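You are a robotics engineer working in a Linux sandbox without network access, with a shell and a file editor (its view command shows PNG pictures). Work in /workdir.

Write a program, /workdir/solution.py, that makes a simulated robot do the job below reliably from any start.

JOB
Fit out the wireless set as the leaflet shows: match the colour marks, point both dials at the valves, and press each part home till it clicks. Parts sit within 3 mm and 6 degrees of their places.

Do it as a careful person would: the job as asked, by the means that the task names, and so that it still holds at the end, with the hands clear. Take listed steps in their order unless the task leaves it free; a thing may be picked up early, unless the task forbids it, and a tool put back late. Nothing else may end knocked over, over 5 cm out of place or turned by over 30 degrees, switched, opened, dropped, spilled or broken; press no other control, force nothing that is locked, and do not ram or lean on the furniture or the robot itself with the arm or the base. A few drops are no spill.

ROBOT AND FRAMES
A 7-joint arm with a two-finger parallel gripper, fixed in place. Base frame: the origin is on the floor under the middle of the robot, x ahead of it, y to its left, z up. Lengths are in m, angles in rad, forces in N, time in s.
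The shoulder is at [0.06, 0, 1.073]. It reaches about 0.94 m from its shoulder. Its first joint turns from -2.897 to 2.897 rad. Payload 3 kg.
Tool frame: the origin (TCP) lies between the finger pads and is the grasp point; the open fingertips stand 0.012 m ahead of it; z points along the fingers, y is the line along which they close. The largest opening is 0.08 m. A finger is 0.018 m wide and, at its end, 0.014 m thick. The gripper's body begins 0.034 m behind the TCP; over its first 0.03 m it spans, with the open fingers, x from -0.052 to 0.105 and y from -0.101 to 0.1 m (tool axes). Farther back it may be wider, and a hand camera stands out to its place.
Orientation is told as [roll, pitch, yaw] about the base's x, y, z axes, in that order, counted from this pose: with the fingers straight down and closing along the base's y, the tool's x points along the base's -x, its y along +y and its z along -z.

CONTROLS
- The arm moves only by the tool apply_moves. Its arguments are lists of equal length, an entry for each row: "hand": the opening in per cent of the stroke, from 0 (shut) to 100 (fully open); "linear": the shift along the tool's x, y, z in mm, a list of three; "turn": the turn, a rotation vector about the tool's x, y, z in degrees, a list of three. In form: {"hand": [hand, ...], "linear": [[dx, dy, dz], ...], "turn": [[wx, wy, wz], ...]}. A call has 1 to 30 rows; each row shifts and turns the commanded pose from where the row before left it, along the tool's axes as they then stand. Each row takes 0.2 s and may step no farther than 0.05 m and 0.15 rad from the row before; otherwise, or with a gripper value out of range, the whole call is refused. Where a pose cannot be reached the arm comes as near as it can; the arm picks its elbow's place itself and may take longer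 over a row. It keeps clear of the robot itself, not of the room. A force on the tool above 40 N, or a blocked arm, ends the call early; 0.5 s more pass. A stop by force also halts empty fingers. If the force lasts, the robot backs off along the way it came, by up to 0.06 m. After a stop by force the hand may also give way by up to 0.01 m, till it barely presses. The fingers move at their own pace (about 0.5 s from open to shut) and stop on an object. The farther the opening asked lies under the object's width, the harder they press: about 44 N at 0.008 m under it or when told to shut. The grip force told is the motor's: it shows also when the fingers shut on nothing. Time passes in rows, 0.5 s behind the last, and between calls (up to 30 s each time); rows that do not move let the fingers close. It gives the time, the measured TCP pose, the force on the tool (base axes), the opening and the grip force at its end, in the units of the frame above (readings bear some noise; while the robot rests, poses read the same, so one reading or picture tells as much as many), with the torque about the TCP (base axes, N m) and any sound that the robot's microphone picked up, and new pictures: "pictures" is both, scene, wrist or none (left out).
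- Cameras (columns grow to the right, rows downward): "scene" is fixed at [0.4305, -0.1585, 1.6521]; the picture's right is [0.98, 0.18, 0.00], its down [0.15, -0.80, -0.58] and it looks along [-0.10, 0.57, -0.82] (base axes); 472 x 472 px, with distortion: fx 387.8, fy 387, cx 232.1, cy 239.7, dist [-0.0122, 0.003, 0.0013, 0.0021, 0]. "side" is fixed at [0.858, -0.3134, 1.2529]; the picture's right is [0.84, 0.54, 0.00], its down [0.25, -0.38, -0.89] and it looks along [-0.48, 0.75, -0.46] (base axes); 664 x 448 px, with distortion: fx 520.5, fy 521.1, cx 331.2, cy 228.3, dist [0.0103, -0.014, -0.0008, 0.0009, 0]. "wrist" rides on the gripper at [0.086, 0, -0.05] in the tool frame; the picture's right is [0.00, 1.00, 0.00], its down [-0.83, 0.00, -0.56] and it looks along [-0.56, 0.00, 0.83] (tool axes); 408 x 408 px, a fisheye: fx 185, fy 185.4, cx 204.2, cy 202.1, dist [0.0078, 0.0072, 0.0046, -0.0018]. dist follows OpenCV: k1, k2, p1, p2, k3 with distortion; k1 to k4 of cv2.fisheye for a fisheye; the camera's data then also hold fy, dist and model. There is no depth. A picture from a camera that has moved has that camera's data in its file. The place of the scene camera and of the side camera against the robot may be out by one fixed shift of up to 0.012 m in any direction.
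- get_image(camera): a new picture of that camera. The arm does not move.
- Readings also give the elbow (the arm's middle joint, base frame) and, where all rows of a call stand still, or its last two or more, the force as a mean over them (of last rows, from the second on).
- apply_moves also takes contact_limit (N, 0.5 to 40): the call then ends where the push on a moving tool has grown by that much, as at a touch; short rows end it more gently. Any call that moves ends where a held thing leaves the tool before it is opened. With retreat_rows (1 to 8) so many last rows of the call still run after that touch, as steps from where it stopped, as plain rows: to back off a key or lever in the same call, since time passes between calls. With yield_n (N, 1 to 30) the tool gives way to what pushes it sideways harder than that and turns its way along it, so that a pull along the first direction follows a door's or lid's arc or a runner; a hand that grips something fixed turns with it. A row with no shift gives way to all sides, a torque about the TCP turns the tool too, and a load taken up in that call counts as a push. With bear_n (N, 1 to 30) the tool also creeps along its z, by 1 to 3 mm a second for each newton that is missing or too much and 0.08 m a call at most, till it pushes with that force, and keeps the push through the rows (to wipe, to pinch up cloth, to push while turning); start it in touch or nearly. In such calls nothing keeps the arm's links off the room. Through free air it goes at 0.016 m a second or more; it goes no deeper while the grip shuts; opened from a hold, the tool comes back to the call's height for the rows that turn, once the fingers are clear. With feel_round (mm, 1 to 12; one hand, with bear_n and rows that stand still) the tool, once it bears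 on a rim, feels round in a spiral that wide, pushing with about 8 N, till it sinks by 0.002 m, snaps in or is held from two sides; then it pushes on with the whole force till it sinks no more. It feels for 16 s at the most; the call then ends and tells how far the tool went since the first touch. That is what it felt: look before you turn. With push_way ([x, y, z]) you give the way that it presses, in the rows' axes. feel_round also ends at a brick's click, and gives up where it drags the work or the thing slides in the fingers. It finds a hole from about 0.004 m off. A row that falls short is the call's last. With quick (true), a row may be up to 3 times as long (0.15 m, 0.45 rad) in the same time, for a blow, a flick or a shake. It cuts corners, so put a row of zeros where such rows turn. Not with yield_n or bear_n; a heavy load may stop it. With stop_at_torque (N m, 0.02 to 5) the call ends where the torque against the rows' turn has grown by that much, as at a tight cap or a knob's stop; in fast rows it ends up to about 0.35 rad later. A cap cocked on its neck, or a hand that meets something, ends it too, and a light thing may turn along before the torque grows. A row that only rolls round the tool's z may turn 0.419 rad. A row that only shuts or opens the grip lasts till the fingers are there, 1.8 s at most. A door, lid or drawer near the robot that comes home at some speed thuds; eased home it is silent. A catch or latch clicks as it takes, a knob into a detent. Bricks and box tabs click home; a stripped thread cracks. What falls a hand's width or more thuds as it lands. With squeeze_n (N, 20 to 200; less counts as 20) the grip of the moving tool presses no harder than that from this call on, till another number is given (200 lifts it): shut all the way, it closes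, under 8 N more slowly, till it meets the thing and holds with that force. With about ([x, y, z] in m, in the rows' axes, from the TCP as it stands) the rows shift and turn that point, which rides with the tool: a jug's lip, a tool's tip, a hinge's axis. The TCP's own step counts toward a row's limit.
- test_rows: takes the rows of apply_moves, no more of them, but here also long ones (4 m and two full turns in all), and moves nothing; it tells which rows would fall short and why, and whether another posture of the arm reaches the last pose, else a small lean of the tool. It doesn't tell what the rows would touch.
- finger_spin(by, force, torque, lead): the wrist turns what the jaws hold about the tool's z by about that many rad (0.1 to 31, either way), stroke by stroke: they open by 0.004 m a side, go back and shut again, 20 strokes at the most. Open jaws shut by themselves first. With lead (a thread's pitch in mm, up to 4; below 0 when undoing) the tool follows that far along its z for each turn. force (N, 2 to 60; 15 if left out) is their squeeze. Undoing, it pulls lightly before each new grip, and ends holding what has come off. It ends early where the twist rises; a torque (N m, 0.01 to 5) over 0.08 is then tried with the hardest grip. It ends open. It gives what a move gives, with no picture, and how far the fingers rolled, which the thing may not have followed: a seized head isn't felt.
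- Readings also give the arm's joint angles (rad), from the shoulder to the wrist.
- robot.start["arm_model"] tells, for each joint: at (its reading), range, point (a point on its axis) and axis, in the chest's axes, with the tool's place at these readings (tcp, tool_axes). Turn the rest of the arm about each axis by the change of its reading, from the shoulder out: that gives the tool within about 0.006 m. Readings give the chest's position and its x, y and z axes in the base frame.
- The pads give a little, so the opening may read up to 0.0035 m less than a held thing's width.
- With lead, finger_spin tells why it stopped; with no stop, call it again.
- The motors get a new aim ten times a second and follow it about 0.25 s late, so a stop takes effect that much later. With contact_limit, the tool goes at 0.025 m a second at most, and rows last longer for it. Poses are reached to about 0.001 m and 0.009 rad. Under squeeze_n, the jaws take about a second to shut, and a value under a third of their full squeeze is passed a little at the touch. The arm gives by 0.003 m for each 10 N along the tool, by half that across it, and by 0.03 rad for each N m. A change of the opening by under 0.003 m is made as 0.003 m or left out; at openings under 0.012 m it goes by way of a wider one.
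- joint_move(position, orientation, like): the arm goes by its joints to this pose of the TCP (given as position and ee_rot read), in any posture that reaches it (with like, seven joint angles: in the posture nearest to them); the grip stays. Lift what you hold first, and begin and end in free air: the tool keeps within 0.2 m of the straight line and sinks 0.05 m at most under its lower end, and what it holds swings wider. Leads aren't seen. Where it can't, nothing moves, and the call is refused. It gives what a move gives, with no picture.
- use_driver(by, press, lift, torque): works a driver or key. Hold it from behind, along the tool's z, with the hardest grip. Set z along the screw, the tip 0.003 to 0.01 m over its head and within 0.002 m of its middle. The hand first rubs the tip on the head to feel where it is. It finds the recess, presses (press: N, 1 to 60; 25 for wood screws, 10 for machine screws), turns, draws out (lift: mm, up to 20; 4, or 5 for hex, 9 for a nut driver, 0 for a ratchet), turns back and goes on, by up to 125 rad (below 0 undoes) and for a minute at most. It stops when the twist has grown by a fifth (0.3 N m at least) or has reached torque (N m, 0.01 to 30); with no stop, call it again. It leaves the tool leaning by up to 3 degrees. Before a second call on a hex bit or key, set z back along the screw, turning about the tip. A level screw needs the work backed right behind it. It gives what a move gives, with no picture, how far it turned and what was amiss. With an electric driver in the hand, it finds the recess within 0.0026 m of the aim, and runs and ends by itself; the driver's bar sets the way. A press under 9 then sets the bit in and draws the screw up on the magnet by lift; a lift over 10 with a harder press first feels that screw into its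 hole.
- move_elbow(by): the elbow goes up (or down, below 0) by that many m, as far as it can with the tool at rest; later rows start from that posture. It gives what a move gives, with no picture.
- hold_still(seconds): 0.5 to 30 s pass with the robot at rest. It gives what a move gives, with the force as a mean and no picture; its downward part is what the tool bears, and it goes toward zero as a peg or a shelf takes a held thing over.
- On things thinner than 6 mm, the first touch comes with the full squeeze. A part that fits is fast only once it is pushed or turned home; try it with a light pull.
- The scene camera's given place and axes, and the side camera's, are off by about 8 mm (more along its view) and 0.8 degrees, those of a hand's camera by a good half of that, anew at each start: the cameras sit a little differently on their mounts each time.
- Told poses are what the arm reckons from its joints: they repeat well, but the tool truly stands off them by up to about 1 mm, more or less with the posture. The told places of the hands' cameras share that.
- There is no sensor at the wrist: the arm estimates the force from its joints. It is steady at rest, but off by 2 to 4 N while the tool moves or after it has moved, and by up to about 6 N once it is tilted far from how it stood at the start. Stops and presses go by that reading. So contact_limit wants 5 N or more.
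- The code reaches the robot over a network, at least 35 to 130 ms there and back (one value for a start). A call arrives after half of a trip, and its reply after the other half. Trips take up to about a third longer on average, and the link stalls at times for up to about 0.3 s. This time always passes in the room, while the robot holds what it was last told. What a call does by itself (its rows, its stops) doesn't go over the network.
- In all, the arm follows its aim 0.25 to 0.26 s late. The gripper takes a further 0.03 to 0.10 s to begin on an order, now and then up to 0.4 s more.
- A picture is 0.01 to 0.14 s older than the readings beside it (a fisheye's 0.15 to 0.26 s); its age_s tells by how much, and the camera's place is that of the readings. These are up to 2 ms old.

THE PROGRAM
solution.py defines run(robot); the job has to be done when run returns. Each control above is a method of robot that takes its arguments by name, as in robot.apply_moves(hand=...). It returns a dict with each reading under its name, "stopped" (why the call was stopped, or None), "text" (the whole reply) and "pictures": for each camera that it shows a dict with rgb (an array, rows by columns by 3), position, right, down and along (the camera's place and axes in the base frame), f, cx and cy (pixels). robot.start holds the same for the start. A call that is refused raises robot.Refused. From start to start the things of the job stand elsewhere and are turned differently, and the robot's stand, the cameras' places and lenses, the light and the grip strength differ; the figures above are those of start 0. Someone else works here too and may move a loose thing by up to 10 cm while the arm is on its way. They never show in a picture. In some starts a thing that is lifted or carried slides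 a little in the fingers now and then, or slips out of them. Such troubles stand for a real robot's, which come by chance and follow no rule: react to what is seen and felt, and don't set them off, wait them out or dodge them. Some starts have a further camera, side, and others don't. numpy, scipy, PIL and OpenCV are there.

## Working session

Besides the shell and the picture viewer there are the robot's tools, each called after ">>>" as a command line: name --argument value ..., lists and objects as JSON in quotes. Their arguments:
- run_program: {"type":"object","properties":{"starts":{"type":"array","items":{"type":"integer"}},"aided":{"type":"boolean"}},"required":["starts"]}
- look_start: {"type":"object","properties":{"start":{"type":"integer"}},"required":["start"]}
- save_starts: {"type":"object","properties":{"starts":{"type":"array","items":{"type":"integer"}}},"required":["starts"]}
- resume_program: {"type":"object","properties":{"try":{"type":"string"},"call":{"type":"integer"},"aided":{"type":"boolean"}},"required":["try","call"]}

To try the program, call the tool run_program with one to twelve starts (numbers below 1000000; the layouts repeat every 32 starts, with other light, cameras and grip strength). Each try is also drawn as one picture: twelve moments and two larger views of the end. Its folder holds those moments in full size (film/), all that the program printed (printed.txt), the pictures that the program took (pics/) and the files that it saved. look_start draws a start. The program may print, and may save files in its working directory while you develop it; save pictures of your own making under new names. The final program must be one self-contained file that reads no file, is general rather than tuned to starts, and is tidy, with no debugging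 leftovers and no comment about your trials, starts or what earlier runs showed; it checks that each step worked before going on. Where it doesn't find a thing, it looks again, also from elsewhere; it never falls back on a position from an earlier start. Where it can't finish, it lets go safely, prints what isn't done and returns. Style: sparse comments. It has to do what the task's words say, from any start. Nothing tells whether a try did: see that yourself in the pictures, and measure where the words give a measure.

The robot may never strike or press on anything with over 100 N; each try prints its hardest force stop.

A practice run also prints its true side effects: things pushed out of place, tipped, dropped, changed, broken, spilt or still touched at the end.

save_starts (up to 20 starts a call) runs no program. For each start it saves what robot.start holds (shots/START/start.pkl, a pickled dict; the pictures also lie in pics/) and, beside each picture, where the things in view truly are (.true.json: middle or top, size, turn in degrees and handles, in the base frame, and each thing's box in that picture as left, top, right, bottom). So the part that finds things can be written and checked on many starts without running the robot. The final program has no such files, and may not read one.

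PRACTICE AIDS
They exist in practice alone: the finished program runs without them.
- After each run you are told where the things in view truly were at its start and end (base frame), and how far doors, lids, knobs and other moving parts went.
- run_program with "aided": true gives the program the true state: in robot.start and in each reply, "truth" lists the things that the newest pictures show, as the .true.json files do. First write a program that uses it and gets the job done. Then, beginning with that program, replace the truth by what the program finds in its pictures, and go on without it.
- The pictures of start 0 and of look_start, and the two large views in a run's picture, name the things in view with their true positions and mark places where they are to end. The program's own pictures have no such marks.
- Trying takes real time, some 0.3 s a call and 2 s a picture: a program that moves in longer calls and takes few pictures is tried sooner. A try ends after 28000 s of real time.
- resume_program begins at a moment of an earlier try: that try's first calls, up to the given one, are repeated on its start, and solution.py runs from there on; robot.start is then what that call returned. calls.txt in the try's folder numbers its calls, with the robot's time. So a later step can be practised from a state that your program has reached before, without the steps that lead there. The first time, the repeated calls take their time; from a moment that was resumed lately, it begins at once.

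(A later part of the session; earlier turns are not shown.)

```bash
cd /workdir && cat src/g_plan.py
```

```text
# ---------------------------------------------------------------- the hand and its grasps

def hull_points(shape, step):
    """Points over the boxes of a shape, their edges and corners included."""
    points = []
    for centre, half, _ in shape.boxes:
        ticks = [np.linspace(-1, 1, int(2 * h / (step * MM)) + 2) for h in half]
        grid = np.stack(np.meshgrid(*ticks), -1).reshape(-1, 3)
        points.append(centre + half * grid[np.abs(grid).max(1) == 1])
    return np.vstack(points)


def body_points():
    body = palm_shape().box("black", (-41.5, 0, -64), (23, 33, 38))
    body.box("white", (0, -55, -131), (70, 66, 38))
    camera = Pose(np.array([92.7, 0, -67.5]) * MM, rot(EY * -34 * DEG))
    stalk = np.linspace((30, 0, -95), (88, 0, -70), 10)[:, None] + 6 * np.vstack([np.eye(3), -np.eye(3)])
    wrist = round_shape("white", [(45, -230), (45, -112)])
    return np.vstack([hull_points(body, 11), stalk.reshape(-1, 3) * MM, wrist.skin(14)[0],
                      camera(hull_points(Shape().box("black", (0, 0, 0), (25, 25, 25)), 7))])


BODY, FINGERS = body_points(), hull_points(finger_shape(0.002), 6)


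def finger_points(opening):
    return FINGERS + np.sign(FINGERS) * EY * (np.asarray(opening)[..., None, None] / 2 - MM)


class Grasps(namedtuple("Grasps", "tool width cost")):
    """Tool poses in a part's frame, with the part's width there and what each costs."""

    def best(self, cost, count):
        order = np.argsort(cost)[:count]
        order = order[np.isfinite(cost[order])]
        return Grasps(self.tool[order], self.width[order], cost[order])


@lru_cache(None)
def fitting_grasps(kind):
    """Ways to hold a kind while it is pushed in; its symmetries give the others."""
    ways = []

    def add(x, z, width, cost, tilt, yaw=0, roll=0):
        tool = Pose(np.array([x, 0, z]) * MM, lean(yaw, tilt)).turned(rot(EX * roll * DEG), np.zeros(3))
        ways.append((tool.shifted(KINDS[kind].middle * (kind in COILS)), width * MM,
                     cost + abs(tilt) / 60 + abs(roll) / 20))

    def tip(tilt):
        return 12 * np.cos(tilt * DEG) + 9 * abs(np.sin(tilt * DEG))

    if kind == "knob":
        for tilt in range(-70, 71, 10):
            add(0, max(6 + tip(tilt), 11), 22, 0, tilt)
    elif kind == "dial":
        for yaw, tilt in product(range(0, 360, 15), range(-60, 61, 15)):
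            add(0, 8.5 + tip(tilt), 32, 0, tilt, yaw)
    elif kind in VALVES:
        for tilt, back in product(range(-65, 66, 5), (2.5, 6)):
            add(back * np.sin(tilt * DEG), 60 + back * np.cos(tilt * DEG), 40, back / 12, tilt)
    else:
        width = 2 * COILS[kind] if kind in COILS else 34
        heights = (4, 7) if kind in COILS else (17, 21) if kind == "link" else (20, 24)
        rolls = (0, -12, 12, -24, 24) if kind in COILS else (0,)
        tilts = (0, 15, 30, 35, 38, 41, 45, 50, 55, 60, 68)
        for z, tilt, side, roll in product(heights, tilts, (-1, 1), rolls):
            x = np.interp(tilt, (0, 35, 60, 90), (0, 8.5, 8.5, 6))
            drop = np.interp(tilt, (45, 90), (0, 4))
            add(side * x, z - drop, width, (z > heights[0]) * 0.3, side * tilt, roll=roll)
    tools, widths, costs = zip(*ways)
    return Grasps(stack(tools), np.array(widths), np.array(costs))


def table_rests(kind):
    """The poses in which a kind rests on the table, with its centre over the origin."""
    for rest in KINDS[kind].rests[kind in PLUGS:2 if kind in VALVES else 3]:
        height = rest.height - rest.R[2] @ KINDS[kind].middle if rest.height else 0
        yield Pose(np.r_[-rest.R[:2] @ centre_of(kind), height], rest.R)


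def usable(kind, grasps, rest, count):
    """The best of the grasps with which the hand clears the table at a rest."""
    tools = (rest @ symmetries(kind))[:, None] @ grasps.tool
    level = (np.abs(tools.R[..., 2, 1]) < 0.1) & (tools.R[..., 2, 2] < -0.3)
    low = np.where(level, (tools.R[..., 2, :] @ BODY.T).min(2) + tools.p[..., 2], 0).max(0)
    return grasps.best(np.where(low > 2 * MM, grasps.cost, np.inf), count)


@lru_cache(None)
def centre_of(kind):
    points, _, _, areas = SHAPES[kind].skin(2.5)
    return EZ * np.average(points[:, 2], weights=areas)


def pinches(kind, pose):
    """Any firm ways to lift a part as it lies."""
    points, normals, _, _ = SHAPES[kind].skin(2.5)
    centre, side = centre_of(kind), pose.R[:, 1 if abs(pose.R[2, 1]) < 0.7 else 0]
    yaw, tilt, roll = combinations(range(0, 180, 15), (-40, -30, -20, -10, 0, 10, 20, 30, 40),
                                   (0, -8, 8, -16, 16, -24, 24))
    along, back = combinations((0, -7, 7) + (-16, 16, -30, 30) * (kind in VALVES), (3, 7, 11, 15)) * MM
    axes = pose.R.T @ lean(yaw + np.arctan2(side[1], side[0]) / DEG + 90, tilt, roll)
    ways = []
    for R, cost in zip(axes, np.abs(tilt) / 60 + np.abs(roll) / 12):
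        local, facing = (points - centre) @ R, normals @ R[:, 1]
        x, z = np.abs(local[:, 0] - along[:, None]), local[:, 2] + back[:, None]
        pad, swept = (x < 7 * MM) & (z > -6 * MM) & (z < 10 * MM), (x < 13 * MM) & (z < 14 * MM)
        spots, skew, span = [], 0.0, 0.0
        for sign in (-1, 1):
            out = np.where(pad, sign * local[:, 1], -1)
            touch = out > out.max(1, keepdims=True) - 0.5 * MM
            touch = touch / touch.sum(1, keepdims=True)
            spots.append(touch @ local)
            skew = np.maximum(skew, np.arccos(np.clip(sign * touch @ facing, -1, 1)))
            span = np.maximum(span, np.where(swept, sign * local[:, 1], -1).max(1) - out.max(1))
        across = spots[1] - spots[0]
        skew = np.maximum(skew, np.arccos(unit(across)[:, 1])) / DEG
        for i in np.flatnonzero((skew < 24) & (span < 3 * MM) & (across[:, 1] > 0.012)
                                & ~((x < 0.024) & (z < -0.031)).any(1)):
            tool = Pose(centre + R @ [along[i], (spots[0] + spots[1])[i, 1] / 2, -back[i]], R)
            total = cost + (skew[i] / 14) ** 2 + abs(along[i]) / 0.015 + back[i] / 0.012
            ways += [(tool @ spin, across[i, 1] + 2 * span[i], total) for spin in spins(2)]
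    tools, widths, costs = zip(*ways)
    return Grasps(stack(tools), np.array(widths), np.array(costs))


# ---------------------------------------------------------------- planning

class Room:
    """What the hand has to keep clear of, and what a pose of the tool costs."""

    MARGINS = np.array([0, 2, 4, 8, 14, 24]) * MM
    PENALTIES = np.array([np.inf, 7, 3, 1.2, 0.5, 0.15, 0])
    GAPS = {0.018: 0, 0.011: 0.5, 0.007: 2}

    def __init__(self, terrain, things, kinematics, failures=()):
        self.terrain, self.kinematics, self.failures = terrain, kinematics, failures
        self.cell = terrain.CELL / 2
        self.onto = terrain.frame.inv().shifted(np.r_[self.cell - terrain.CORNER, 0])
        self.height = np.kron(terrain.floor(), np.ones((2, 2))).astype(np.float32)
        for shape, pose in things:
            points = (self.onto @ pose)(shape.skin(1.5)[0])
            np.maximum.at(self.height.ravel(), self.cells(points), points[:, 2])
        grown = [cv2.dilate(self.height, disc(round(margin / self.cell))) for margin in self.MARGINS]
        self.maps = [heights.ravel() + MM + margin / 4 for heights, margin in zip(grown, self.MARGINS)]

    def cells(self, points):
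        rows, columns = self.height.shape
        i, j = ((points[..., axis] / self.cell).astype(np.int32) for axis in (0, 1))
        return np.clip(i, 0, rows - 1) * columns + np.clip(j, 0, columns - 1)

    def clearance(self, poses, points, graze=False):
        """How many of the MARGINS the points keep at each pose; with graze, not from the table."""
        kept = np.zeros(len(poses.p), int)
        for some in np.array_split(np.arange(len(kept)), len(kept) // 200 + 1):
            world = (self.onto @ poses[some])(points[some] if points.ndim > 2 else points)
            cells, z, left = self.cells(world), world[..., 2], np.arange(len(some))
            z = np.where(z > 1.5 * MM, np.maximum(z, 8 * MM), 0) if graze else z
            for heights in self.maps:
                left = left[(z[left] > heights[cells[left]]).all(1)]
                kept[some[left]] += 1
        return kept

    def forearm(self, q):
        _, _, points, axes = self.kinematics.forward(q)
        wrist, back = points[:, 5], unit(points[:, 3] - points[:, 5])
        centres = [wrist + 0.1 * along * back + 0.05 * side * axes[:, 5]
                   for along, side in ((0, -1), (0, 1), (1, -1), (1, 1), (2, 0))]
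        balls = np.stack(centres, 1)[:, :, None] + 0.062 * SIGHTS[:70:2]
        return self.clearance(Pose(np.zeros((len(q), 3))), balls.reshape(len(q), 175, 3))

    def costs(self, tools, widths, gaps=None):
        """The cost of each tool pose (inf where it cannot be taken) and the opening for it."""
        size, gaps = tools.p.shape[:-1], gaps or self.GAPS
        tools = Pose(tools.p.reshape(-1, 3), tools.R.reshape(-1, 3, 3))
        widths = np.broadcast_to(widths, size).ravel()
        cost, opening = np.full(len(widths), np.inf), widths.astype(float)
        free = np.flatnonzero((tools.R[:, 2, 2] < -0.3) & (np.abs(tools.R[:, 2, 1]) < 0.55))
        free = free[self.clearance(tools[free], BODY[::13]) > 0]
        for gap, penalty in gaps.items():
            some = free[(cost[free] > penalty) & (widths[free] + gap <= 0.08)]
            kept = self.clearance(tools[some], finger_points(widths[some] + gap), graze=True)
            better = self.PENALTIES[kept] + penalty < cost[some]
            cost[some[better]] = self.PENALTIES[kept[better]] + penalty
            opening[some[better]] = widths[some[better]] + gap
        free = np.flatnonzero(np.isfinite(cost))
        cost[free] += self.PENALTIES[self.clearance(tools[free], BODY)]
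        free = np.flatnonzero(np.isfinite(cost))
        if len(free):
            q, room = self.kinematics.solve(tools[free])
            cost[free] += (self.PENALTIES[self.forearm(q)] + 3 * np.abs(tools.R[free, 2, 1])
                           + np.interp(room, (0.02, 0.1, 0.25, 0.5), (4, 1.5, 0.4, 0), left=np.inf)
                           + np.interp(q[:, 5], (-0.3, 0, 0.2, 0.5), (1, 1.5, 0.5, 0)))
        for failed in self.failures:
            cost += 3 * (alike(tools, failed, 18) & (np.linalg.norm(tools.p - failed.p, axis=1) < 0.012))
        return cost.reshape(size), opening.reshape(size)

    def holds(self, grasps, poses, gaps=None):
        """Costs and openings of each grasp (columns) on a part at each pose (rows)."""
        return self.costs(poses[:, None] @ grasps.tool, grasps.width, gaps)

    def placings(self, kind, seat):
        """The fitting grasps, with what they cost at a seat."""
        grasps = fitting_grasps(kind)
        cost = self.holds(grasps, seat @ symmetries(kind), SEAT_GAPS)[0].min(0)
        return grasps.best(grasps.cost + cost, 200)

    def open_spots(self, count):
        """Places on the table with the most room around them, within easy reach."""
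        terrain = self.terrain
        free = (self.height[::2, ::2] < 5 * MM) & terrain.table
        room = cv2.distanceTransform(np.uint8(free), cv2.DIST_L2, 5) * terrain.CELL
        places = terrain.points(np.ones_like(free), 0).reshape(*free.shape, 3)
        reach = np.linalg.norm((places - self.kinematics.shoulder)[..., :2], axis=2)
        awkward = 0.2 * np.abs(reach - 0.54) + 0.04 * np.abs(terrain.places[..., 0])
        merit = np.where(room > 0.045, np.minimum(room, 0.085) - awkward, -np.inf)
        while count and np.isfinite(merit.max()):
            spot, count = places[np.unravel_index(merit.argmax(), merit.shape)], count - 1
            merit[np.linalg.norm(places - spot, axis=2) < 0.09] = -np.inf
            yield spot

    def passes(self, q, points):
        """How many of the MARGINS the arm keeps on the way through these postures."""
        way = np.vstack([np.linspace(a, b, int(np.abs(a - b).max() / 0.04) + 2) for a, b in zip(q, q[1:])])
        tools = Pose(*self.kinematics.forward(way)[:2])
        return min(self.clearance(tools.shifted(-0.015 * EZ), points).min(), self.forearm(way).min())


SEAT_GAPS = {0.011: 0, 0.007: 0.5, 0.005: 1.5}

# The tool takes a part of this width at start and leaves it at end; a drag has no width.
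Move = namedtuple("Move", "cost width start opening end release goal seated")
NO_MOVE = Move(np.inf, *[None] * 7)


def cheapest(moves):
    return min([NO_MOVE, *moves], key=lambda move: move.cost)


def plan_fitting(room, kind, pose, seat, placings):
    """From where a part lies to its seat, in one grasp."""
    starts, ends = pose @ symmetries(kind), seat @ symmetries(kind)
    picks, openings = room.holds(placings, starts)
    total = picks + placings.cost
    if not np.isfinite(total).any():
        return NO_MOVE
    i, way = np.unravel_index(total.argmin(), total.shape)
    tool = placings.tool[way]
    places, releases = room.costs(ends @ tool, placings.width[way], SEAT_GAPS)
    j = places.argmin()
    return Move(total[i, way], placings.width[way], starts[i] @ tool, openings[i, way],
                ends[j] @ tool, releases[j], ends[j], True)


def varied(room, grasps, pose, count):
    """A few cheap grasps of a part at a pose that differ from each other."""
    cost = grasps.cost + room.holds(grasps, pose[None])[0][0]
    chosen, ranking = np.full(len(cost), np.inf), cost.copy()
    for _ in range(count):
        i = ranking.argmin()
        chosen[i], ranking[i] = cost[i], np.inf
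        ranking += alike(grasps.tool, grasps.tool[i], 26)
    return grasps.best(chosen, count)


def plan_staging(room, kind, pose, lifts, placings=None):
    """From where a part lies to an open spot, so that it can be fitted from there."""
    moves = []
    for spot, rest in product(list(room.open_spots(3)), table_rests(kind)) if len(lifts.cost) else ():
        goals = Pose(spot, room.terrain.frame.R) @ spins(24) @ rest
        costs, releases = room.holds(lifts, goals.shifted(EZ * MM))
        costs += lifts.cost + angle(rest.R[2], pose.R[2]) + (kind in VALVES and rest.R[2, 2] > 0.5)
        some = np.flatnonzero(np.isfinite(costs.min(1)))
        if placings and len(some):
            then = usable(kind, placings, rest, 12)
            again = room.costs((goals[some, None] @ symmetries(kind))[:, :, None] @ then.tool, then.width)[0]
            costs[some] += (again + then.cost).min((1, 2), initial=np.inf)[:, None]
        i, way = np.unravel_index(costs.argmin(), costs.shape)
        start, end = pose @ lifts.tool[way], goals[i] @ lifts.tool[way]
        opening = room.costs(start[None], lifts.width[way])[1][0]
        moves.append(Move(costs[i, way], lifts.width[way], start, opening, end, releases[i, way],
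                          goals[i], False))
    return cheapest(moves)


def plan_tumble(room, kind, pose, lifts):
    """From where a part lies to an open spot, tipped so that it falls towards a way to rest."""
    R = lean(*combinations(range(0, 360, 30), range(-40, 61, 10), (0, -20, 20, -30, 30)))
    rests = np.array([rest.R[2] for rest in table_rests(kind)]) @ symmetries(kind).R
    moves = []
    for spot, (tool, width, cost) in product(list(room.open_spots(2)), zip(*lifts)):
        goals = Pose(R=R) @ tool.inv()
        up = spot - goals(SHAPES[kind].skin(3)[0])[..., 2].min(1)[:, None] * EZ
        askew = np.arccos(np.clip((goals.R[:, 2] @ rests.reshape(-1, 3).T).max(1), -1, 1))
        costs, releases = room.costs(Pose(up, R), width)
        costs += cost + 20 * askew
        i, opening = costs.argmin(), room.costs((pose @ tool)[None], width)[1][0]
        moves.append(Move(costs[i], width, pose @ tool, opening, Pose(up[i], R[i]), releases[i],
                          goals[i].shifted(up[i]), False))
    return cheapest(moves)


def fingertips(places):
    """Tool poses that set the shut fingertips on one of the places, and how awkward each is."""
    which, yaw, tilt = combinations(range(len(places)), range(0, 360, 15), (0, 10, 20, 30, 40, 48, -10, -20))
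    R = lean(yaw, tilt)
    reach = 0.012 * R[:, :, 2] - 0.009 * np.sign(tilt)[:, None] * R[:, :, 0]
    return Pose(places[which.astype(int)] - reach, R), np.abs(tilt) / 60 + 1.5 * which


def plan_drag(room, kind, pose, grasps):
    """Shut fingertips on top of a part slide it to where it can be lifted, or on the way there."""
    points = pose(SHAPES[kind].skin(3)[0])
    if points[:, 2].min() > room.terrain.frame.p[2] + 12 * MM or pose.R[2, 2] > 0.9 and kind in PLUGS + VALVES:
        return NO_MOVE
    centre = pose(EZ * 0.016 if kind in COILS else KINDS[kind].middle)
    top = points[points[:, 2] > points[:, 2].max() - 1.5 * MM]
    nearest = top[np.linalg.norm(top - room.kinematics.shoulder, axis=1).argmin()]
    centre[2] = points[np.linalg.norm((points - centre)[:, :2], axis=1) < 0.012, 2].max()
    touches = np.array([centre, nearest + 3 * MM * unit(top.mean(0) - nearest)])
    hands, awkward = fingertips(touches[:1 + (kind in PLUGS)])

    def effort(tools):
        return room.costs(tools.shifted(-MM * EZ), 0, {0: 0})[0]

    starts = effort(hands) + awkward
    some = np.argsort(starts)[:24]
    hands, starts = hands[some], starts[some]

    headings = (0, 12, 168, 180, 192, 348) if kind in VALVES else range(0, 360, 15)
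    heading, length = combinations(headings, (12, 24, 40, 60, 90, 130))
    heading = heading * DEG + np.arctan2(pose.R[1, 2], pose.R[0, 2])
    shifts = np.c_[np.cos(heading), np.sin(heading), 0 * heading] * length[:, None] * MM
    swept = room.onto(points + shifts[:, None, None] * np.linspace(0, 1, 14)[:, None, None])
    overlap = (np.maximum(swept[..., 2], 8 * MM) < room.maps[0][room.cells(swept)]).mean(2)
    fine = (np.diff(overlap) < 0.01).all(1) & (overlap[:, -1] <= overlap[:, 0] / 2)
    shifts = shifts[fine & room.terrain.exposed()[room.terrain.cells(centre + shifts)]]
    way = np.max([effort(hands.shifted(share * shifts[:, None])) for share in (0.33, 0.67, 1)], 0)
    way = 0.6 * np.maximum(way, starts) + 0.1 * (way + starts) + np.linalg.norm(shifts, axis=1)[:, None] / 0.08
    some = np.flatnonzero(np.isfinite(way.min(1)))
    if not len(some):
        return NO_MOVE
    grasps = grasps.best(np.where(np.arange(len(grasps.cost)) % 5 == 0, grasps.cost, np.inf), 150)
    lifted = (room.holds(grasps, pose.shifted(shifts[some]))[0] + grasps.cost).min(1, initial=np.inf)
    reach = np.linalg.norm((centre + shifts[some] - room.kinematics.shoulder)[:, :2], axis=1)
    total = way[some] + np.minimum(lifted, 18 + 80 * np.maximum(reach - 0.7, 0))[:, None]
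    i, hand = np.unravel_index(total.argmin(), total.shape)
    shift = shifts[some[i]]
    return Move(total[i, hand], 0, hands[hand], 0, hands[hand].shifted(shift), 0, pose.shifted(shift), False)
```

View /workdir/runs/022_start9/film.png

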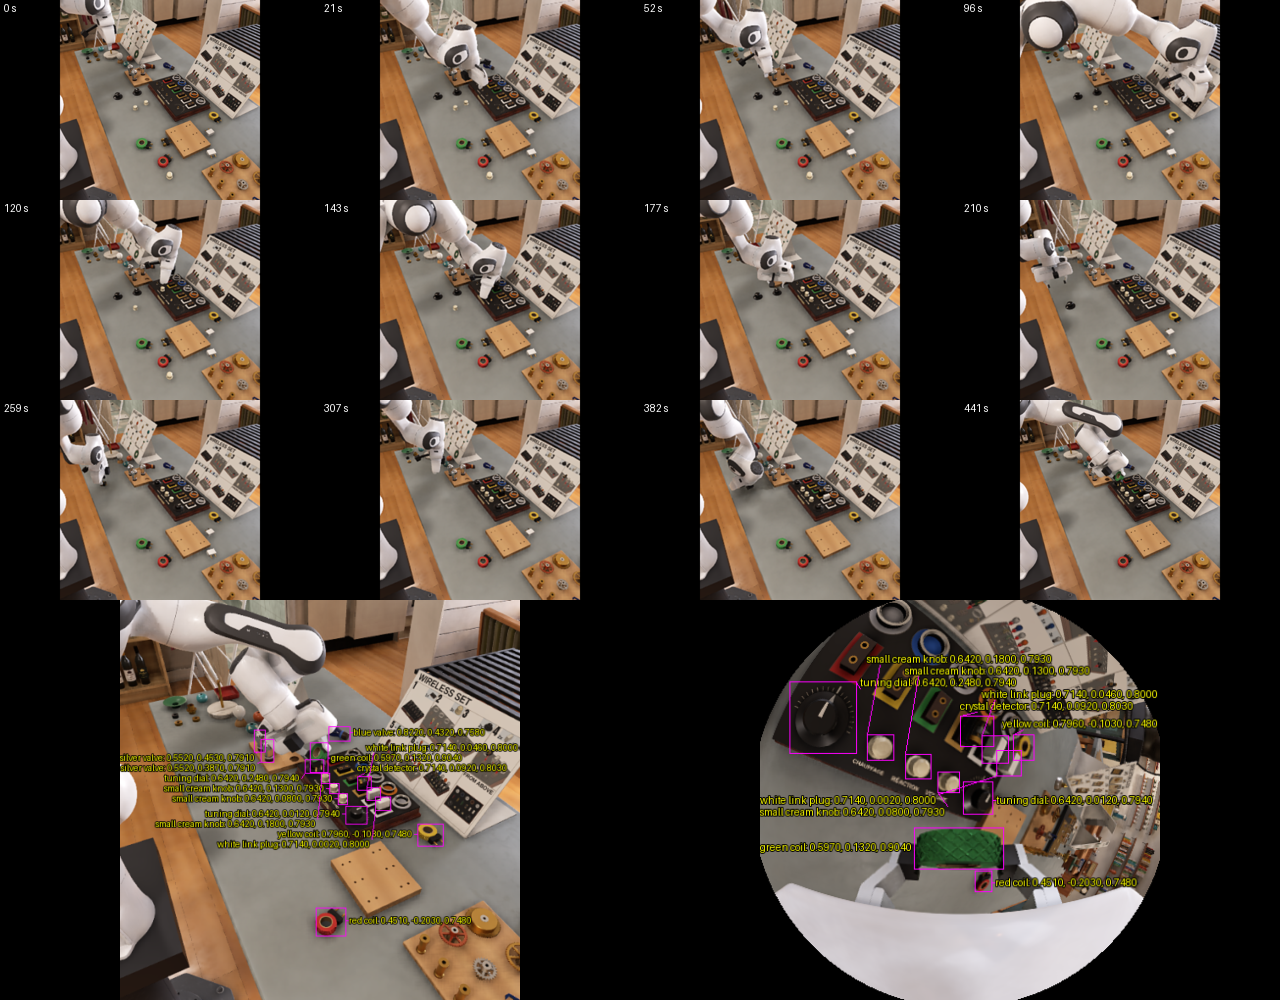

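```bash
cd /workdir && tail -n 26 runs/022_start9/calls.txt | cut -c1-330; sed -n 198,215p runs/022_start7/log.txt | cut -c1-250
```

```text
290 402.7 s apply_moves
291 403.4 s apply_moves
292 404.4 s apply_moves
293 405.5 s apply_moves
294 407.8 s apply_moves
295 411.0 s joint_move
296 412.0 s apply_moves
297 412.9 s apply_moves
298 412.9 s get_image
299 414.4 s joint_move
300 415.4 s apply_moves
301 415.4 s get_image
302 417.8 s apply_moves
303 422.9 s joint_move
304 423.8 s apply_moves
305 423.9 s get_image
306 425.1 s apply_moves
307 426.8 s apply_moves
308 427.5 s apply_moves
309 428.3 s apply_moves
310 429.7 s apply_moves
311 430.6 s apply_moves
312 434.0 s apply_moves
313 435.5 s apply_moves
314 440.1 s apply_moves
315 441.2 s apply_moves
 515 2080 try 4.75 [-0.8 -1.6 10.5]
 516 2082 press 7.25 [-2.4 -2.3 16.5] [ 1.9  1.9 11.9]
 517 2085   >> None ['heard: snap'] [ 0.2  0.3 17. ] w 38.2
 517 2085 press 3.25 [ 0.2  0.3 17. ] [ 2.1  2.5 12.9]
 520 2096 PLAN stage blue [-228.  102.   19.] -> [ -57. -207.] c14.0 (az-53 ln31 cam+20) (az53 ln31 cam+20)
 528 2122 inspect blue 0.69 0.71 moved [-0.8 -0.7  0.1] 1.45 ERR [-0.9  0.6 -0.1] tilt 84/84
 528 2138 PLAN drag blue [-228.  101.   19.] -> [-324.   12.] c13.3 (az-90 ln30 cam+30) (az-90 ln30 cam+30)
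 532 2153 recheck blue 0.77 0.77 moved [-0.  -0.3  0. ] 0.05 ERR [-0.9  0.4 -0.1] tilt 84/84
 534 2157   >> stopped in row 1: the force on the tool changed by as much as was asked; the commanded pose now lies on the row's line, as far along as the tool got [] [-2.1 -1.6  1.1] w 0.0
 535 2158 drag -3.28 [-0.7 -1.5  4.3]
 536 2165 dragged [-0.  -0.1 -3.2] [-1.1 -2.  -0.9]
 537 2167 travel 5 12
 544 2180 inspect blue 0.0 0.0 moved [ 0. -0. -0.] 0.05 ERR [-175.8  -61.7   -0.1] tilt 84/84
 544 2180 TROUBLE lost sight of a blue
 578 2233 relocate 0.74 [-0.1 -0.2  0. ] [ 0.  0. -0.]
 578 2248 survey 10 blu(-245,188)72 sil(-356,-189)55
 587 2302 inspect blue 0.78 0.78 moved [-0.4 -0.1  0.1] 0.46 ERR [ 0.   0.5 -0.1] tilt 84/84
 587 2308 PLAN none blue -62.0
```

```bash
cd /workdir && for d in runs/02[12]_*; do grep -A9 "PLAN drag" $d/log.txt | grep "PLAN drag\|dragged\|inspect" | sed "s#^#$(basename $d) #" | cut -c1-175; done | head -90; grep -c refused runs/02[12]_*/log.txt | grep -v ":0"; grep -h refused runs/02[12]_*/log.txt
```

```text
021_start1  226  965 PLAN drag link [251. 126.   8.] -> [233.  38.] c8.8 (az-60 ln48 cam+48) (az-60 ln48 cam+48)
021_start1  234  996 inspect link 0.85 0.95 moved [ 0.5  0.9 -0. ] 1.16 ERR [0.2 1.3 0.8] tilt 90/90
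021_start1  234 1002 PLAN drag link [251. 127.   8.] -> [278.  41.] c8.9 (az-60 ln48 cam+48) (az-60 ln48 cam+48)
021_start1  243 1047 dragged [ 0.4  0.3 -4.5] [-1.4  0.7  2. ]
021_start1  252 1066 inspect link 0.84 0.92 moved [41.1 79.7 -0. ] 0.33 ERR [0.2 0.4 0.8] tilt 90/90
021_start1  252 1072 PLAN drag link [250. 127.   8.] -> [278.  42.] c8.9 (az-60 ln48 cam+48) (az-60 ln48 cam+48)
021_start1  259 1104 inspect link 0.86 0.96 moved [-0.1  0.4  0. ] 0.31 ERR [0.1 0.8 0.8] tilt 90/90
021_start1  259 1110 PLAN drag link [250. 128.   8.] -> [277.  42.] c8.9 (az-60 ln48 cam+48) (az-60 ln48 cam+48)
021_start1  268 1151 dragged [-0.7 -0.1 -3.8] [-0.3  1.6 -0.1]
021_start1  277 1168 inspect link 0.72 0.84 moved [44.3 83.9 -0.1] 23.51 ERR [0.5 0.8 0.8] tilt 90/90
021_start1  284 1209 inspect link 0.81 0.92 moved [0.1 0.  0. ] 0.15 ERR [0.5 0.8 0.8] tilt 90/90
021_start1  644 2549 PLAN drag silver [-420. -163.   20.] -> [-419. -203.] c6.4 (az87 ln0 cam+0) (az87 ln0 cam+0)
021_start1  653 2572 dragged [ 1.2  0.4 -1.1] [-1.5  2.   5.6]
021_start1  661 2587 inspect silver 0.86 0.86 moved [-1.5 -0.1 -0.1] 0.56 ERR [-0.   1.2  0.9] tilt 84/84
021_start10  161  768 PLAN drag detector [321.  44.   8.] -> [284.  28.] c7.7 (az-105 ln20 cam+20) (az-105 ln20 cam+20)
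021_start10  170  798 inspect detector 0.54 0.9 moved [-1.4 -0.3 -0.1] 0.54 ERR [1.3 0.5 0.6] tilt 90/89
021_start10  170  805 PLAN drag detector [320.  43.   8.] -> [316.  32.] c7.8 (az-105 ln20 cam+20) (az-105 ln20 cam+20)
021_start10  178  835 dragged [ 0.9  0.  -0.3] [1.1 1.9 3. ]
021_start10  187  855 inspect detector 0.56 0.92 moved [-0.4 -0.7 -0. ] 0.89 ERR [ 1.8 -0.3  0.6] tilt 90/89
021_start10  245 1092 PLAN drag link [ 168. -160.    8.] -> [ 163. -200.] c6.2 (az60 ln10 cam-10) (az60 ln10 cam-10)
021_start10  254 1119 dragged [ 1.8  0.5 -0.4] [3.3 2.3 7. ]
021_start10  263 1136 inspect link 0.85 0.97 moved [3.4 2.7 0. ] 0.53 ERR [1.3 0.6 0.3] tilt 90/90
021_start19  176  827 PLAN drag detector [ 389. -163.    8.] -> [ 375. -221.] c6.4 (az24 ln0 cam-0) (az24 ln0 cam-0)
021_start19  185  861 dragged [16.2  9.3  1. ] [1.8 0.8 0.4]
021_start19  194  878 inspect detector 0.62 0.82 moved [ 2.4 -0.6 -0.1] 3.48 ERR [-0.8 -1.3  0.1] tilt 90/89
021_start2  278 1137 PLAN drag red [ 138. -144.    8.] -> [  96. -187.] c8.3 (az60 ln10 cam-10) (az60 ln10 cam-10)
021_start2  286 1160 inspect red 0.72 0.91 moved [-0.3  0.5  0.1] 1.08 ERR [ 0.   0.9 -0.4] tilt 90/90
021_start2  311 1230 inspect red 0.68 0.95 moved [-0.6  0.6 -0.2] 1.8 ERR [ 0.  -0.2 -0.4] tilt 90/90
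021_start2  332 1313 PLAN drag yellow [198.  20.   8.] -> [210.  22.] c8.5 (az-135 ln20 cam+20) (az-135 ln20 cam+20)
021_start2  340 1338 inspect yellow 0.71 0.77 moved [0.3 1.1 0.1] 0.79 ERR [-0.3  1.7 -0.3] tilt 90/90
021_start2  340 1345 PLAN drag yellow [197.  21.   8.] -> [209.  23.] c8.6 (az-135 ln20 cam+20) (az-135 ln20 cam+20)
021_start2  348 1370 dragged [-0.3  1.   0.2] [-1.1  1.2  6. ]
021_start2  357 1389 inspect yellow 0.67 0.77 moved [-1.4 -0.6  0.1] 0.89 ERR [-0.3  1.4 -0.3] tilt 90/90
021_start22  305 1390 PLAN drag red [370.  46.   8.] -> [349. -10.] c8.3 (az-120 ln40 cam+40) (az-120 ln40 cam+40)
021_start22  313 1415 inspect red 0.72 0.91 moved [-0.   0.8  0.1] 0.16 ERR [ 0.1 -0.8 -0.2] tilt 90/90
021_start22  313 1425 PLAN drag red [370.  46.   8.] -> [315.  22.] c7.5 (az-120 ln40 cam+40) (az-120 ln40 cam+40)
021_start22  321 1467 dragged [-0.4 -1.  -0. ] [ 0.6 -2.6  3.7]
021_start22  330 1484 inspect red 0.61 0.84 moved [-0.4  0.9 -0.1] 0.28 ERR [-0.4 -1.1 -0.2] tilt 90/90
021_start22  354 1575 PLAN drag yellow [222. -13.   8.] -> [227.  10.] c8.7 (az75 ln0 cam-0) (az75 ln0 cam-0)
021_start22  362 1599 inspect yellow 0.41 0.8 moved [-0.1  0.1  0.2] 0.49 ERR [ 0.6 -0.8 -0.1] tilt 90/90
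021_start22  362 1603 PLAN drag yellow [222. -13.   8.] -> [227.  10.] c8.9 (az-150 ln10 cam+10) (az-150 ln10 cam+10)
021_start22  370 1640 dragged [-0.3  0.2  0. ] [-1.6 -1.1  4.6]
021_start22  379 1659 inspect yellow 0.59 0.78 moved [ 0.7  0.3 -0.1] 0.35 ERR [-0.4 -0.8 -0.1] tilt 90/90
021_start24  312 1312 PLAN drag link [ 180. -107.   16.] -> [ 144. -232.] c12.3 (az150 ln10 cam+10) (az150 ln10 cam+10)
021_start24  320 1332 inspect link 0.72 0.9 moved [-0.2 -0.1 -1.3] 2.17 ERR [ 0.1 -0.9 -1.3] tilt 56/54
021_start26  278 1268 PLAN drag red [261.  91.   8.] -> [247.  33.] c8.5 (az-135 ln40 cam+40) (az-135 ln40 cam+40)
021_start26  286 1314 dragged [ 1.6  0.  -0.7] [2.5 2.7 6.7]
021_start26  295 1338 inspect red 0.71 0.91 moved [ 0.2  0.3 -0.1] 0.14 ERR [-0.5  0.6  1. ] tilt 90/90
021_start28  258 1173 PLAN drag red [213. 106.   8.] -> [263.  73.] c10.4 (az-120 ln30 cam+30) (az-120 ln30 cam+30)
021_start28  266 1206 inspect red 0.64 0.91 moved [0.2 0.9 0.1] 0.24 ERR [ 0.3  0.1 -0.3] tilt 90/90
021_start28  266 1212 PLAN drag red [212. 107.   8.] -> [287.  57.] c11.1 (az-105 ln20 cam+20) (az-105 ln20 cam+20)
021_start28  275 1256 dragged [-0.1 -0.2  0.3] [1.1 2.4 3.6]
021_start28  284 1274 inspect red 0.63 0.89 moved [ 0.2  0.1 -0.1] 0.12 ERR [-0.4 -0.4 -0.3] tilt 90/90
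021_start5  524 2106 PLAN drag blue [-262.  -20.   19.] -> [-301.  -10.] c8.0 (az107 ln0 cam+0) (az107 ln0 cam+0)
021_start5  532 2141 inspect blue 0.77 0.8 moved [-0.7  0.3  0. ] 0.27 ERR [ 1.8 -0.3  1.3] tilt 84/84
021_start5  532 2154 PLAN drag blue [-262.  -21.   19.] -> [-301.  -10.] c8.0 (az107 ln0 cam+0) (az107 ln0 cam+0)
021_start5  540 2185 dragged [ 0.4 -1.  -1. ] [-0.5 -0.8  6. ]
021_start5  548 2201 inspect blue 0.73 0.79 moved [ 2.1 -0.3 -0.1] 0.56 ERR [ 1.  -1.2  1.2] tilt 84/84
021_start6   92  540 PLAN drag knob [247.  -4.  12.] -> [286.  42.] c7.9 (az15 ln40 cam+40) (az15 ln40 cam+40)
021_start6  100  569 inspect knob 0.89 0.99 moved [0.1 0.2 0. ] 0.01 ERR [ 0.3 -0.3  1.5] tilt 0/0
022_start14  604 2552 PLAN drag silver [-278.  -17.   19.] -> [-255.   -9.] c7.6 (az-75 ln10 cam+10) (az-75 ln10 cam+10)
022_start14  612 2572 inspect silver 0.76 0.73 moved [0.  0.7 0.1] 0.89 ERR [-0.2  0.6 -0.4] tilt 84/84
022_start14  612 2577 PLAN drag silver [-278.  -16.   19.] -> [-255.   -9.] c7.1 (az-120 ln10 cam-10) (az-120 ln10 cam-10)
022_start14  620 2608 dragged [-0.5  1.   0.2] [-3.   0.9  2.9]
022_start14  629 2628 inspect silver 0.84 0.78 moved [-0.2 -1.3 -0.2] 0.48 ERR [-0.2  0.6 -0.6] tilt 84/84
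022_start17  411 1777 PLAN drag orange [-363.   54.   19.] -> [-347.   -4.] c13.8 (az-15 ln40 cam+40) (az-15 ln40 cam+40)
022_start17  422 1823 inspect orange 0.67 0.76 moved [-0.   0.2  0.1] 1.04 ERR [ 0.  -0.3  0.4] tilt 84/84
022_start17  422 1840 PLAN drag orange [-363.   54.   20.] -> [-356.  -36.] c10.6 (az-15 ln40 cam+40) (az-15 ln40 cam+40)
022_start17  431 1875 dragged [ 0.2 -1.9  1.8] [-0.4 -2.2 12.7]
022_start17  441 1896 inspect orange 0.63 0.81 moved [53.  3.  0.] 0.23 ERR [ 0.3 -0.6  0.5] tilt 84/84
022_start17  441 1909 PLAN drag orange [-357.   17.   20.] -> [-353.  -43.] c11.3 (az-15 ln20 cam-20) (az-15 ln20 cam-20)
022_start17  448 1938 inspect orange 0.73 0.79 moved [-0.1 -0.2 -0. ] 0.23 ERR [ 0.2 -0.7  0.4] tilt 84/84
022_start19  552 2445 PLAN drag detector [ 390. -163.    8.] -> [ 374. -221.] c6.4 (az18 ln0 cam-0) (az18 ln0 cam-0)
022_start19  561 2481 dragged [0.6 1.4 1.4] [5.2 0.5 5.8]
022_start19  570 2496 inspect detector 0.59 0.79 moved [-1.3 -2.8 -0. ] 4.31 ERR [-0.9 -1.1 -0.3] tilt 90/89
022_start19  785 3157 PLAN drag yellow [ 154. -141.    8.] -> [ 100. -167.] c6.5 (az-30 ln20 cam-20) (az-30 ln20 cam-20)
022_start19  793 3205 dragged [1.2 0.  0.8] [ 2.3 -3.   6.3]
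022_start19  802 3222 inspect yellow 0.73 0.8 moved [-1.  -0.2 -0.2] 0.88 ERR [-0.6 -0.2 -0.6] tilt 90/90
022_start25  236 1134 PLAN drag link [212.  86.   8.] -> [263.  55.] c44.6 (az-105 ln30 cam+30) (az-105 ln30 cam+30)
022_start25  244 1163 inspect link 0.71 0.93 moved [0.1 1.1 0. ] 3.41 ERR [-0.1 -0.   0.4] tilt 90/90
022_start25  244 1164 PLAN drag link [211.  87.   8.] -> [237.  56.] c43.3 (az-105 ln30 cam+30) (az-105 ln30 cam+30)
022_start25  253 1195 dragged [ 0.5  0.9 -0.8] [2.2 2.5 4.7]
022_start25  262 1214 inspect link 0.88 0.95 moved [ 0.5  2.3 -0. ] 0.18 ERR [0.1 0.2 0.4] tilt 90/90
022_start25  262 1222 PLAN drag link [235.  59.   8.] -> [261.   5.] c12.0 (az-135 ln30 cam+30) (az-135 ln30 cam+30)
022_start25  270 1251 dragged [ 0.5  2.5 -0.9] [2.  0.7 6.6]
022_start25  279 1270 inspect link 0.81 0.93 moved [ 0.6  2.  -0. ] 1.41 ERR [-0.2  0.4  0.3] tilt 90/90
022_start25  345 1495 PLAN drag green [374.   9.   8.] -> [284.  10.] c11.2 (az-135 ln30 cam+30) (az-135 ln30 cam+30)
022_start25  353 1519 inspect green 0.62 0.88 moved [-0.5  1.2  0.1] 1.95 ERR [-0.1  0.6  0.4] tilt 90/90
022_start25  353 1526 PLAN drag green [373.  10.   8.] -> [315.  -4.] c10.6 (az-135 ln30 cam+30) (az-135 ln30 cam+30)
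022_start25  362 1568 dragged [ 0.2 -1.5 -1. ] [ 3.4 -3.2  6.7]
runs/021_start0/log.txt:1
runs/021_start1/log.txt:2
runs/021_start22/log.txt:1
runs/021_start26/log.txt:1
runs/021_start28/log.txt:2
runs/021_start5/log.txt:1
runs/021_start6/log.txt:3
runs/022_start17/log.txt:1
runs/022_start19/log.txt:1
runs/022_start25/log.txt:1
runs/022_start28/log.txt:4
runs/022_start7/log.txt:1
runs/022_start9/log.txt:2
 398 1760 refused [ 0.7  0.7  0.   1.5  0.7  1.  -1.8] [ 0.8  0.8 -0.   1.2  0.9  1.4  1.3]
 314 1346 refused [0.5 0.9 0.  1.2 1.  0.6 1.8] [ 0.5  0.8 -0.   1.2  0.7  1.4 -2. ]
 565 2261 refused [ 1.1  1.   0.1  0.9  0.7  1.1 -1.5] [ 0.8  0.6  0.   1.6 -1.   0.5 -1.8]
 342 1514 refused [ 0.4  1.  -0.   1.1  0.6  0.9 -1.3] [ 0.8  0.9 -0.   1.2  1.2  1.2  0.9]
 358 1537 refused [ 0.   0.6  0.   1.7  0.7  1.1 -2.1] [ 0.8  1.  -0.   1.   1.   1.3  1.2]
 207  937 refused [ 0.3  0.4  0.1  2.2  1.4  0.3 -1.9] [ 0.6  1.1 -0.   0.9  1.   1.4  1.1]
 362 1547 refused [ 1.1  0.6  0.1  1.6  0.   1.5 -3. ] [ 0.8  1.  -0.   1.   1.   1.3  1.2]
 256 1144 refused [-0.4  0.9 -0.   1.3  1.   0.6  1.7] [ 0.1  0.2 -0.   2.5 -1.5  0.5 -0.8]
 236 1028 refused [-0.8 -0.  -0.   2.8  1.7  0.6  0.5] [-0.1  0.6 -0.   1.7  0.9  1.1 -2.2]
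 478 1774 refused [0.6 0.7 0.  1.3 0.6 1.  1.6] [ 0.2  0.5  0.   1.7 -0.7  0.7 -1.7]
 531 2020 refused [0.5 0.5 0.  1.8 0.7 0.7 1.7] [ 0.3  0.6  0.   1.5 -0.6  0.9 -1.6]
 520 2181 refused [0.5 0.8 0.  1.1 0.4 1.6 0.8] [ 0.2  0.6  0.   1.6 -0.7  0.8 -1.7]
 751 3078 refused [ 0.4  0.9  0.   1.1 -0.8  0.7 -1.9] [ 0.3  0.2 -0.   2.1  0.8  1.1  0.9]
 207 1020 refused [ 0.5  0.3 -0.2  2.2  1.9 -0.4 -1.2] [ 0.6  0.6 -0.1  1.8  0.4  0.4 -1.2]
 280 1344 refused [ 0.3  0.4  0.   2.2  1.2  0.3 -1.7] [ 0.6  1.2 -0.   0.8  1.   1.5  1.1]
 456 1968 refused [ 1.   0.4  0.1  2.1  0.5  1.  -2.4] [ 0.9  1.1 -0.   1.   1.1  1.2  1.2]
 505 2114 refused [ 1.1  0.6  0.1  1.6  0.   1.6 -3. ] [ 0.8  1.  -0.   1.   1.   1.3  1.2]
 570 2295 refused [ 1.   0.4  0.1  2.   0.5  1.1 -2.4] [ 0.7  1.  -0.   1.   1.1  1.4  1.2]
 505 2039 refused [1.2 0.7 0.1 1.4 0.5 1.1 1.3] [ 0.9  0.7  0.   1.4 -0.6  0.8 -1.8]
 314 1380 refused [ 1.9  0.5 -2.1  2.6 -2.6 -0.4 -3. ] [ 1.3  0.4 -1.1  2.4 -1.   0.3 -2.6]
 316 1391 refused [ 1.4  1.  -1.4  1.9 -2.4 -0.6 -0.8] [ 0.8  0.2 -0.   2.1  0.6  1.1 -2.2]
```

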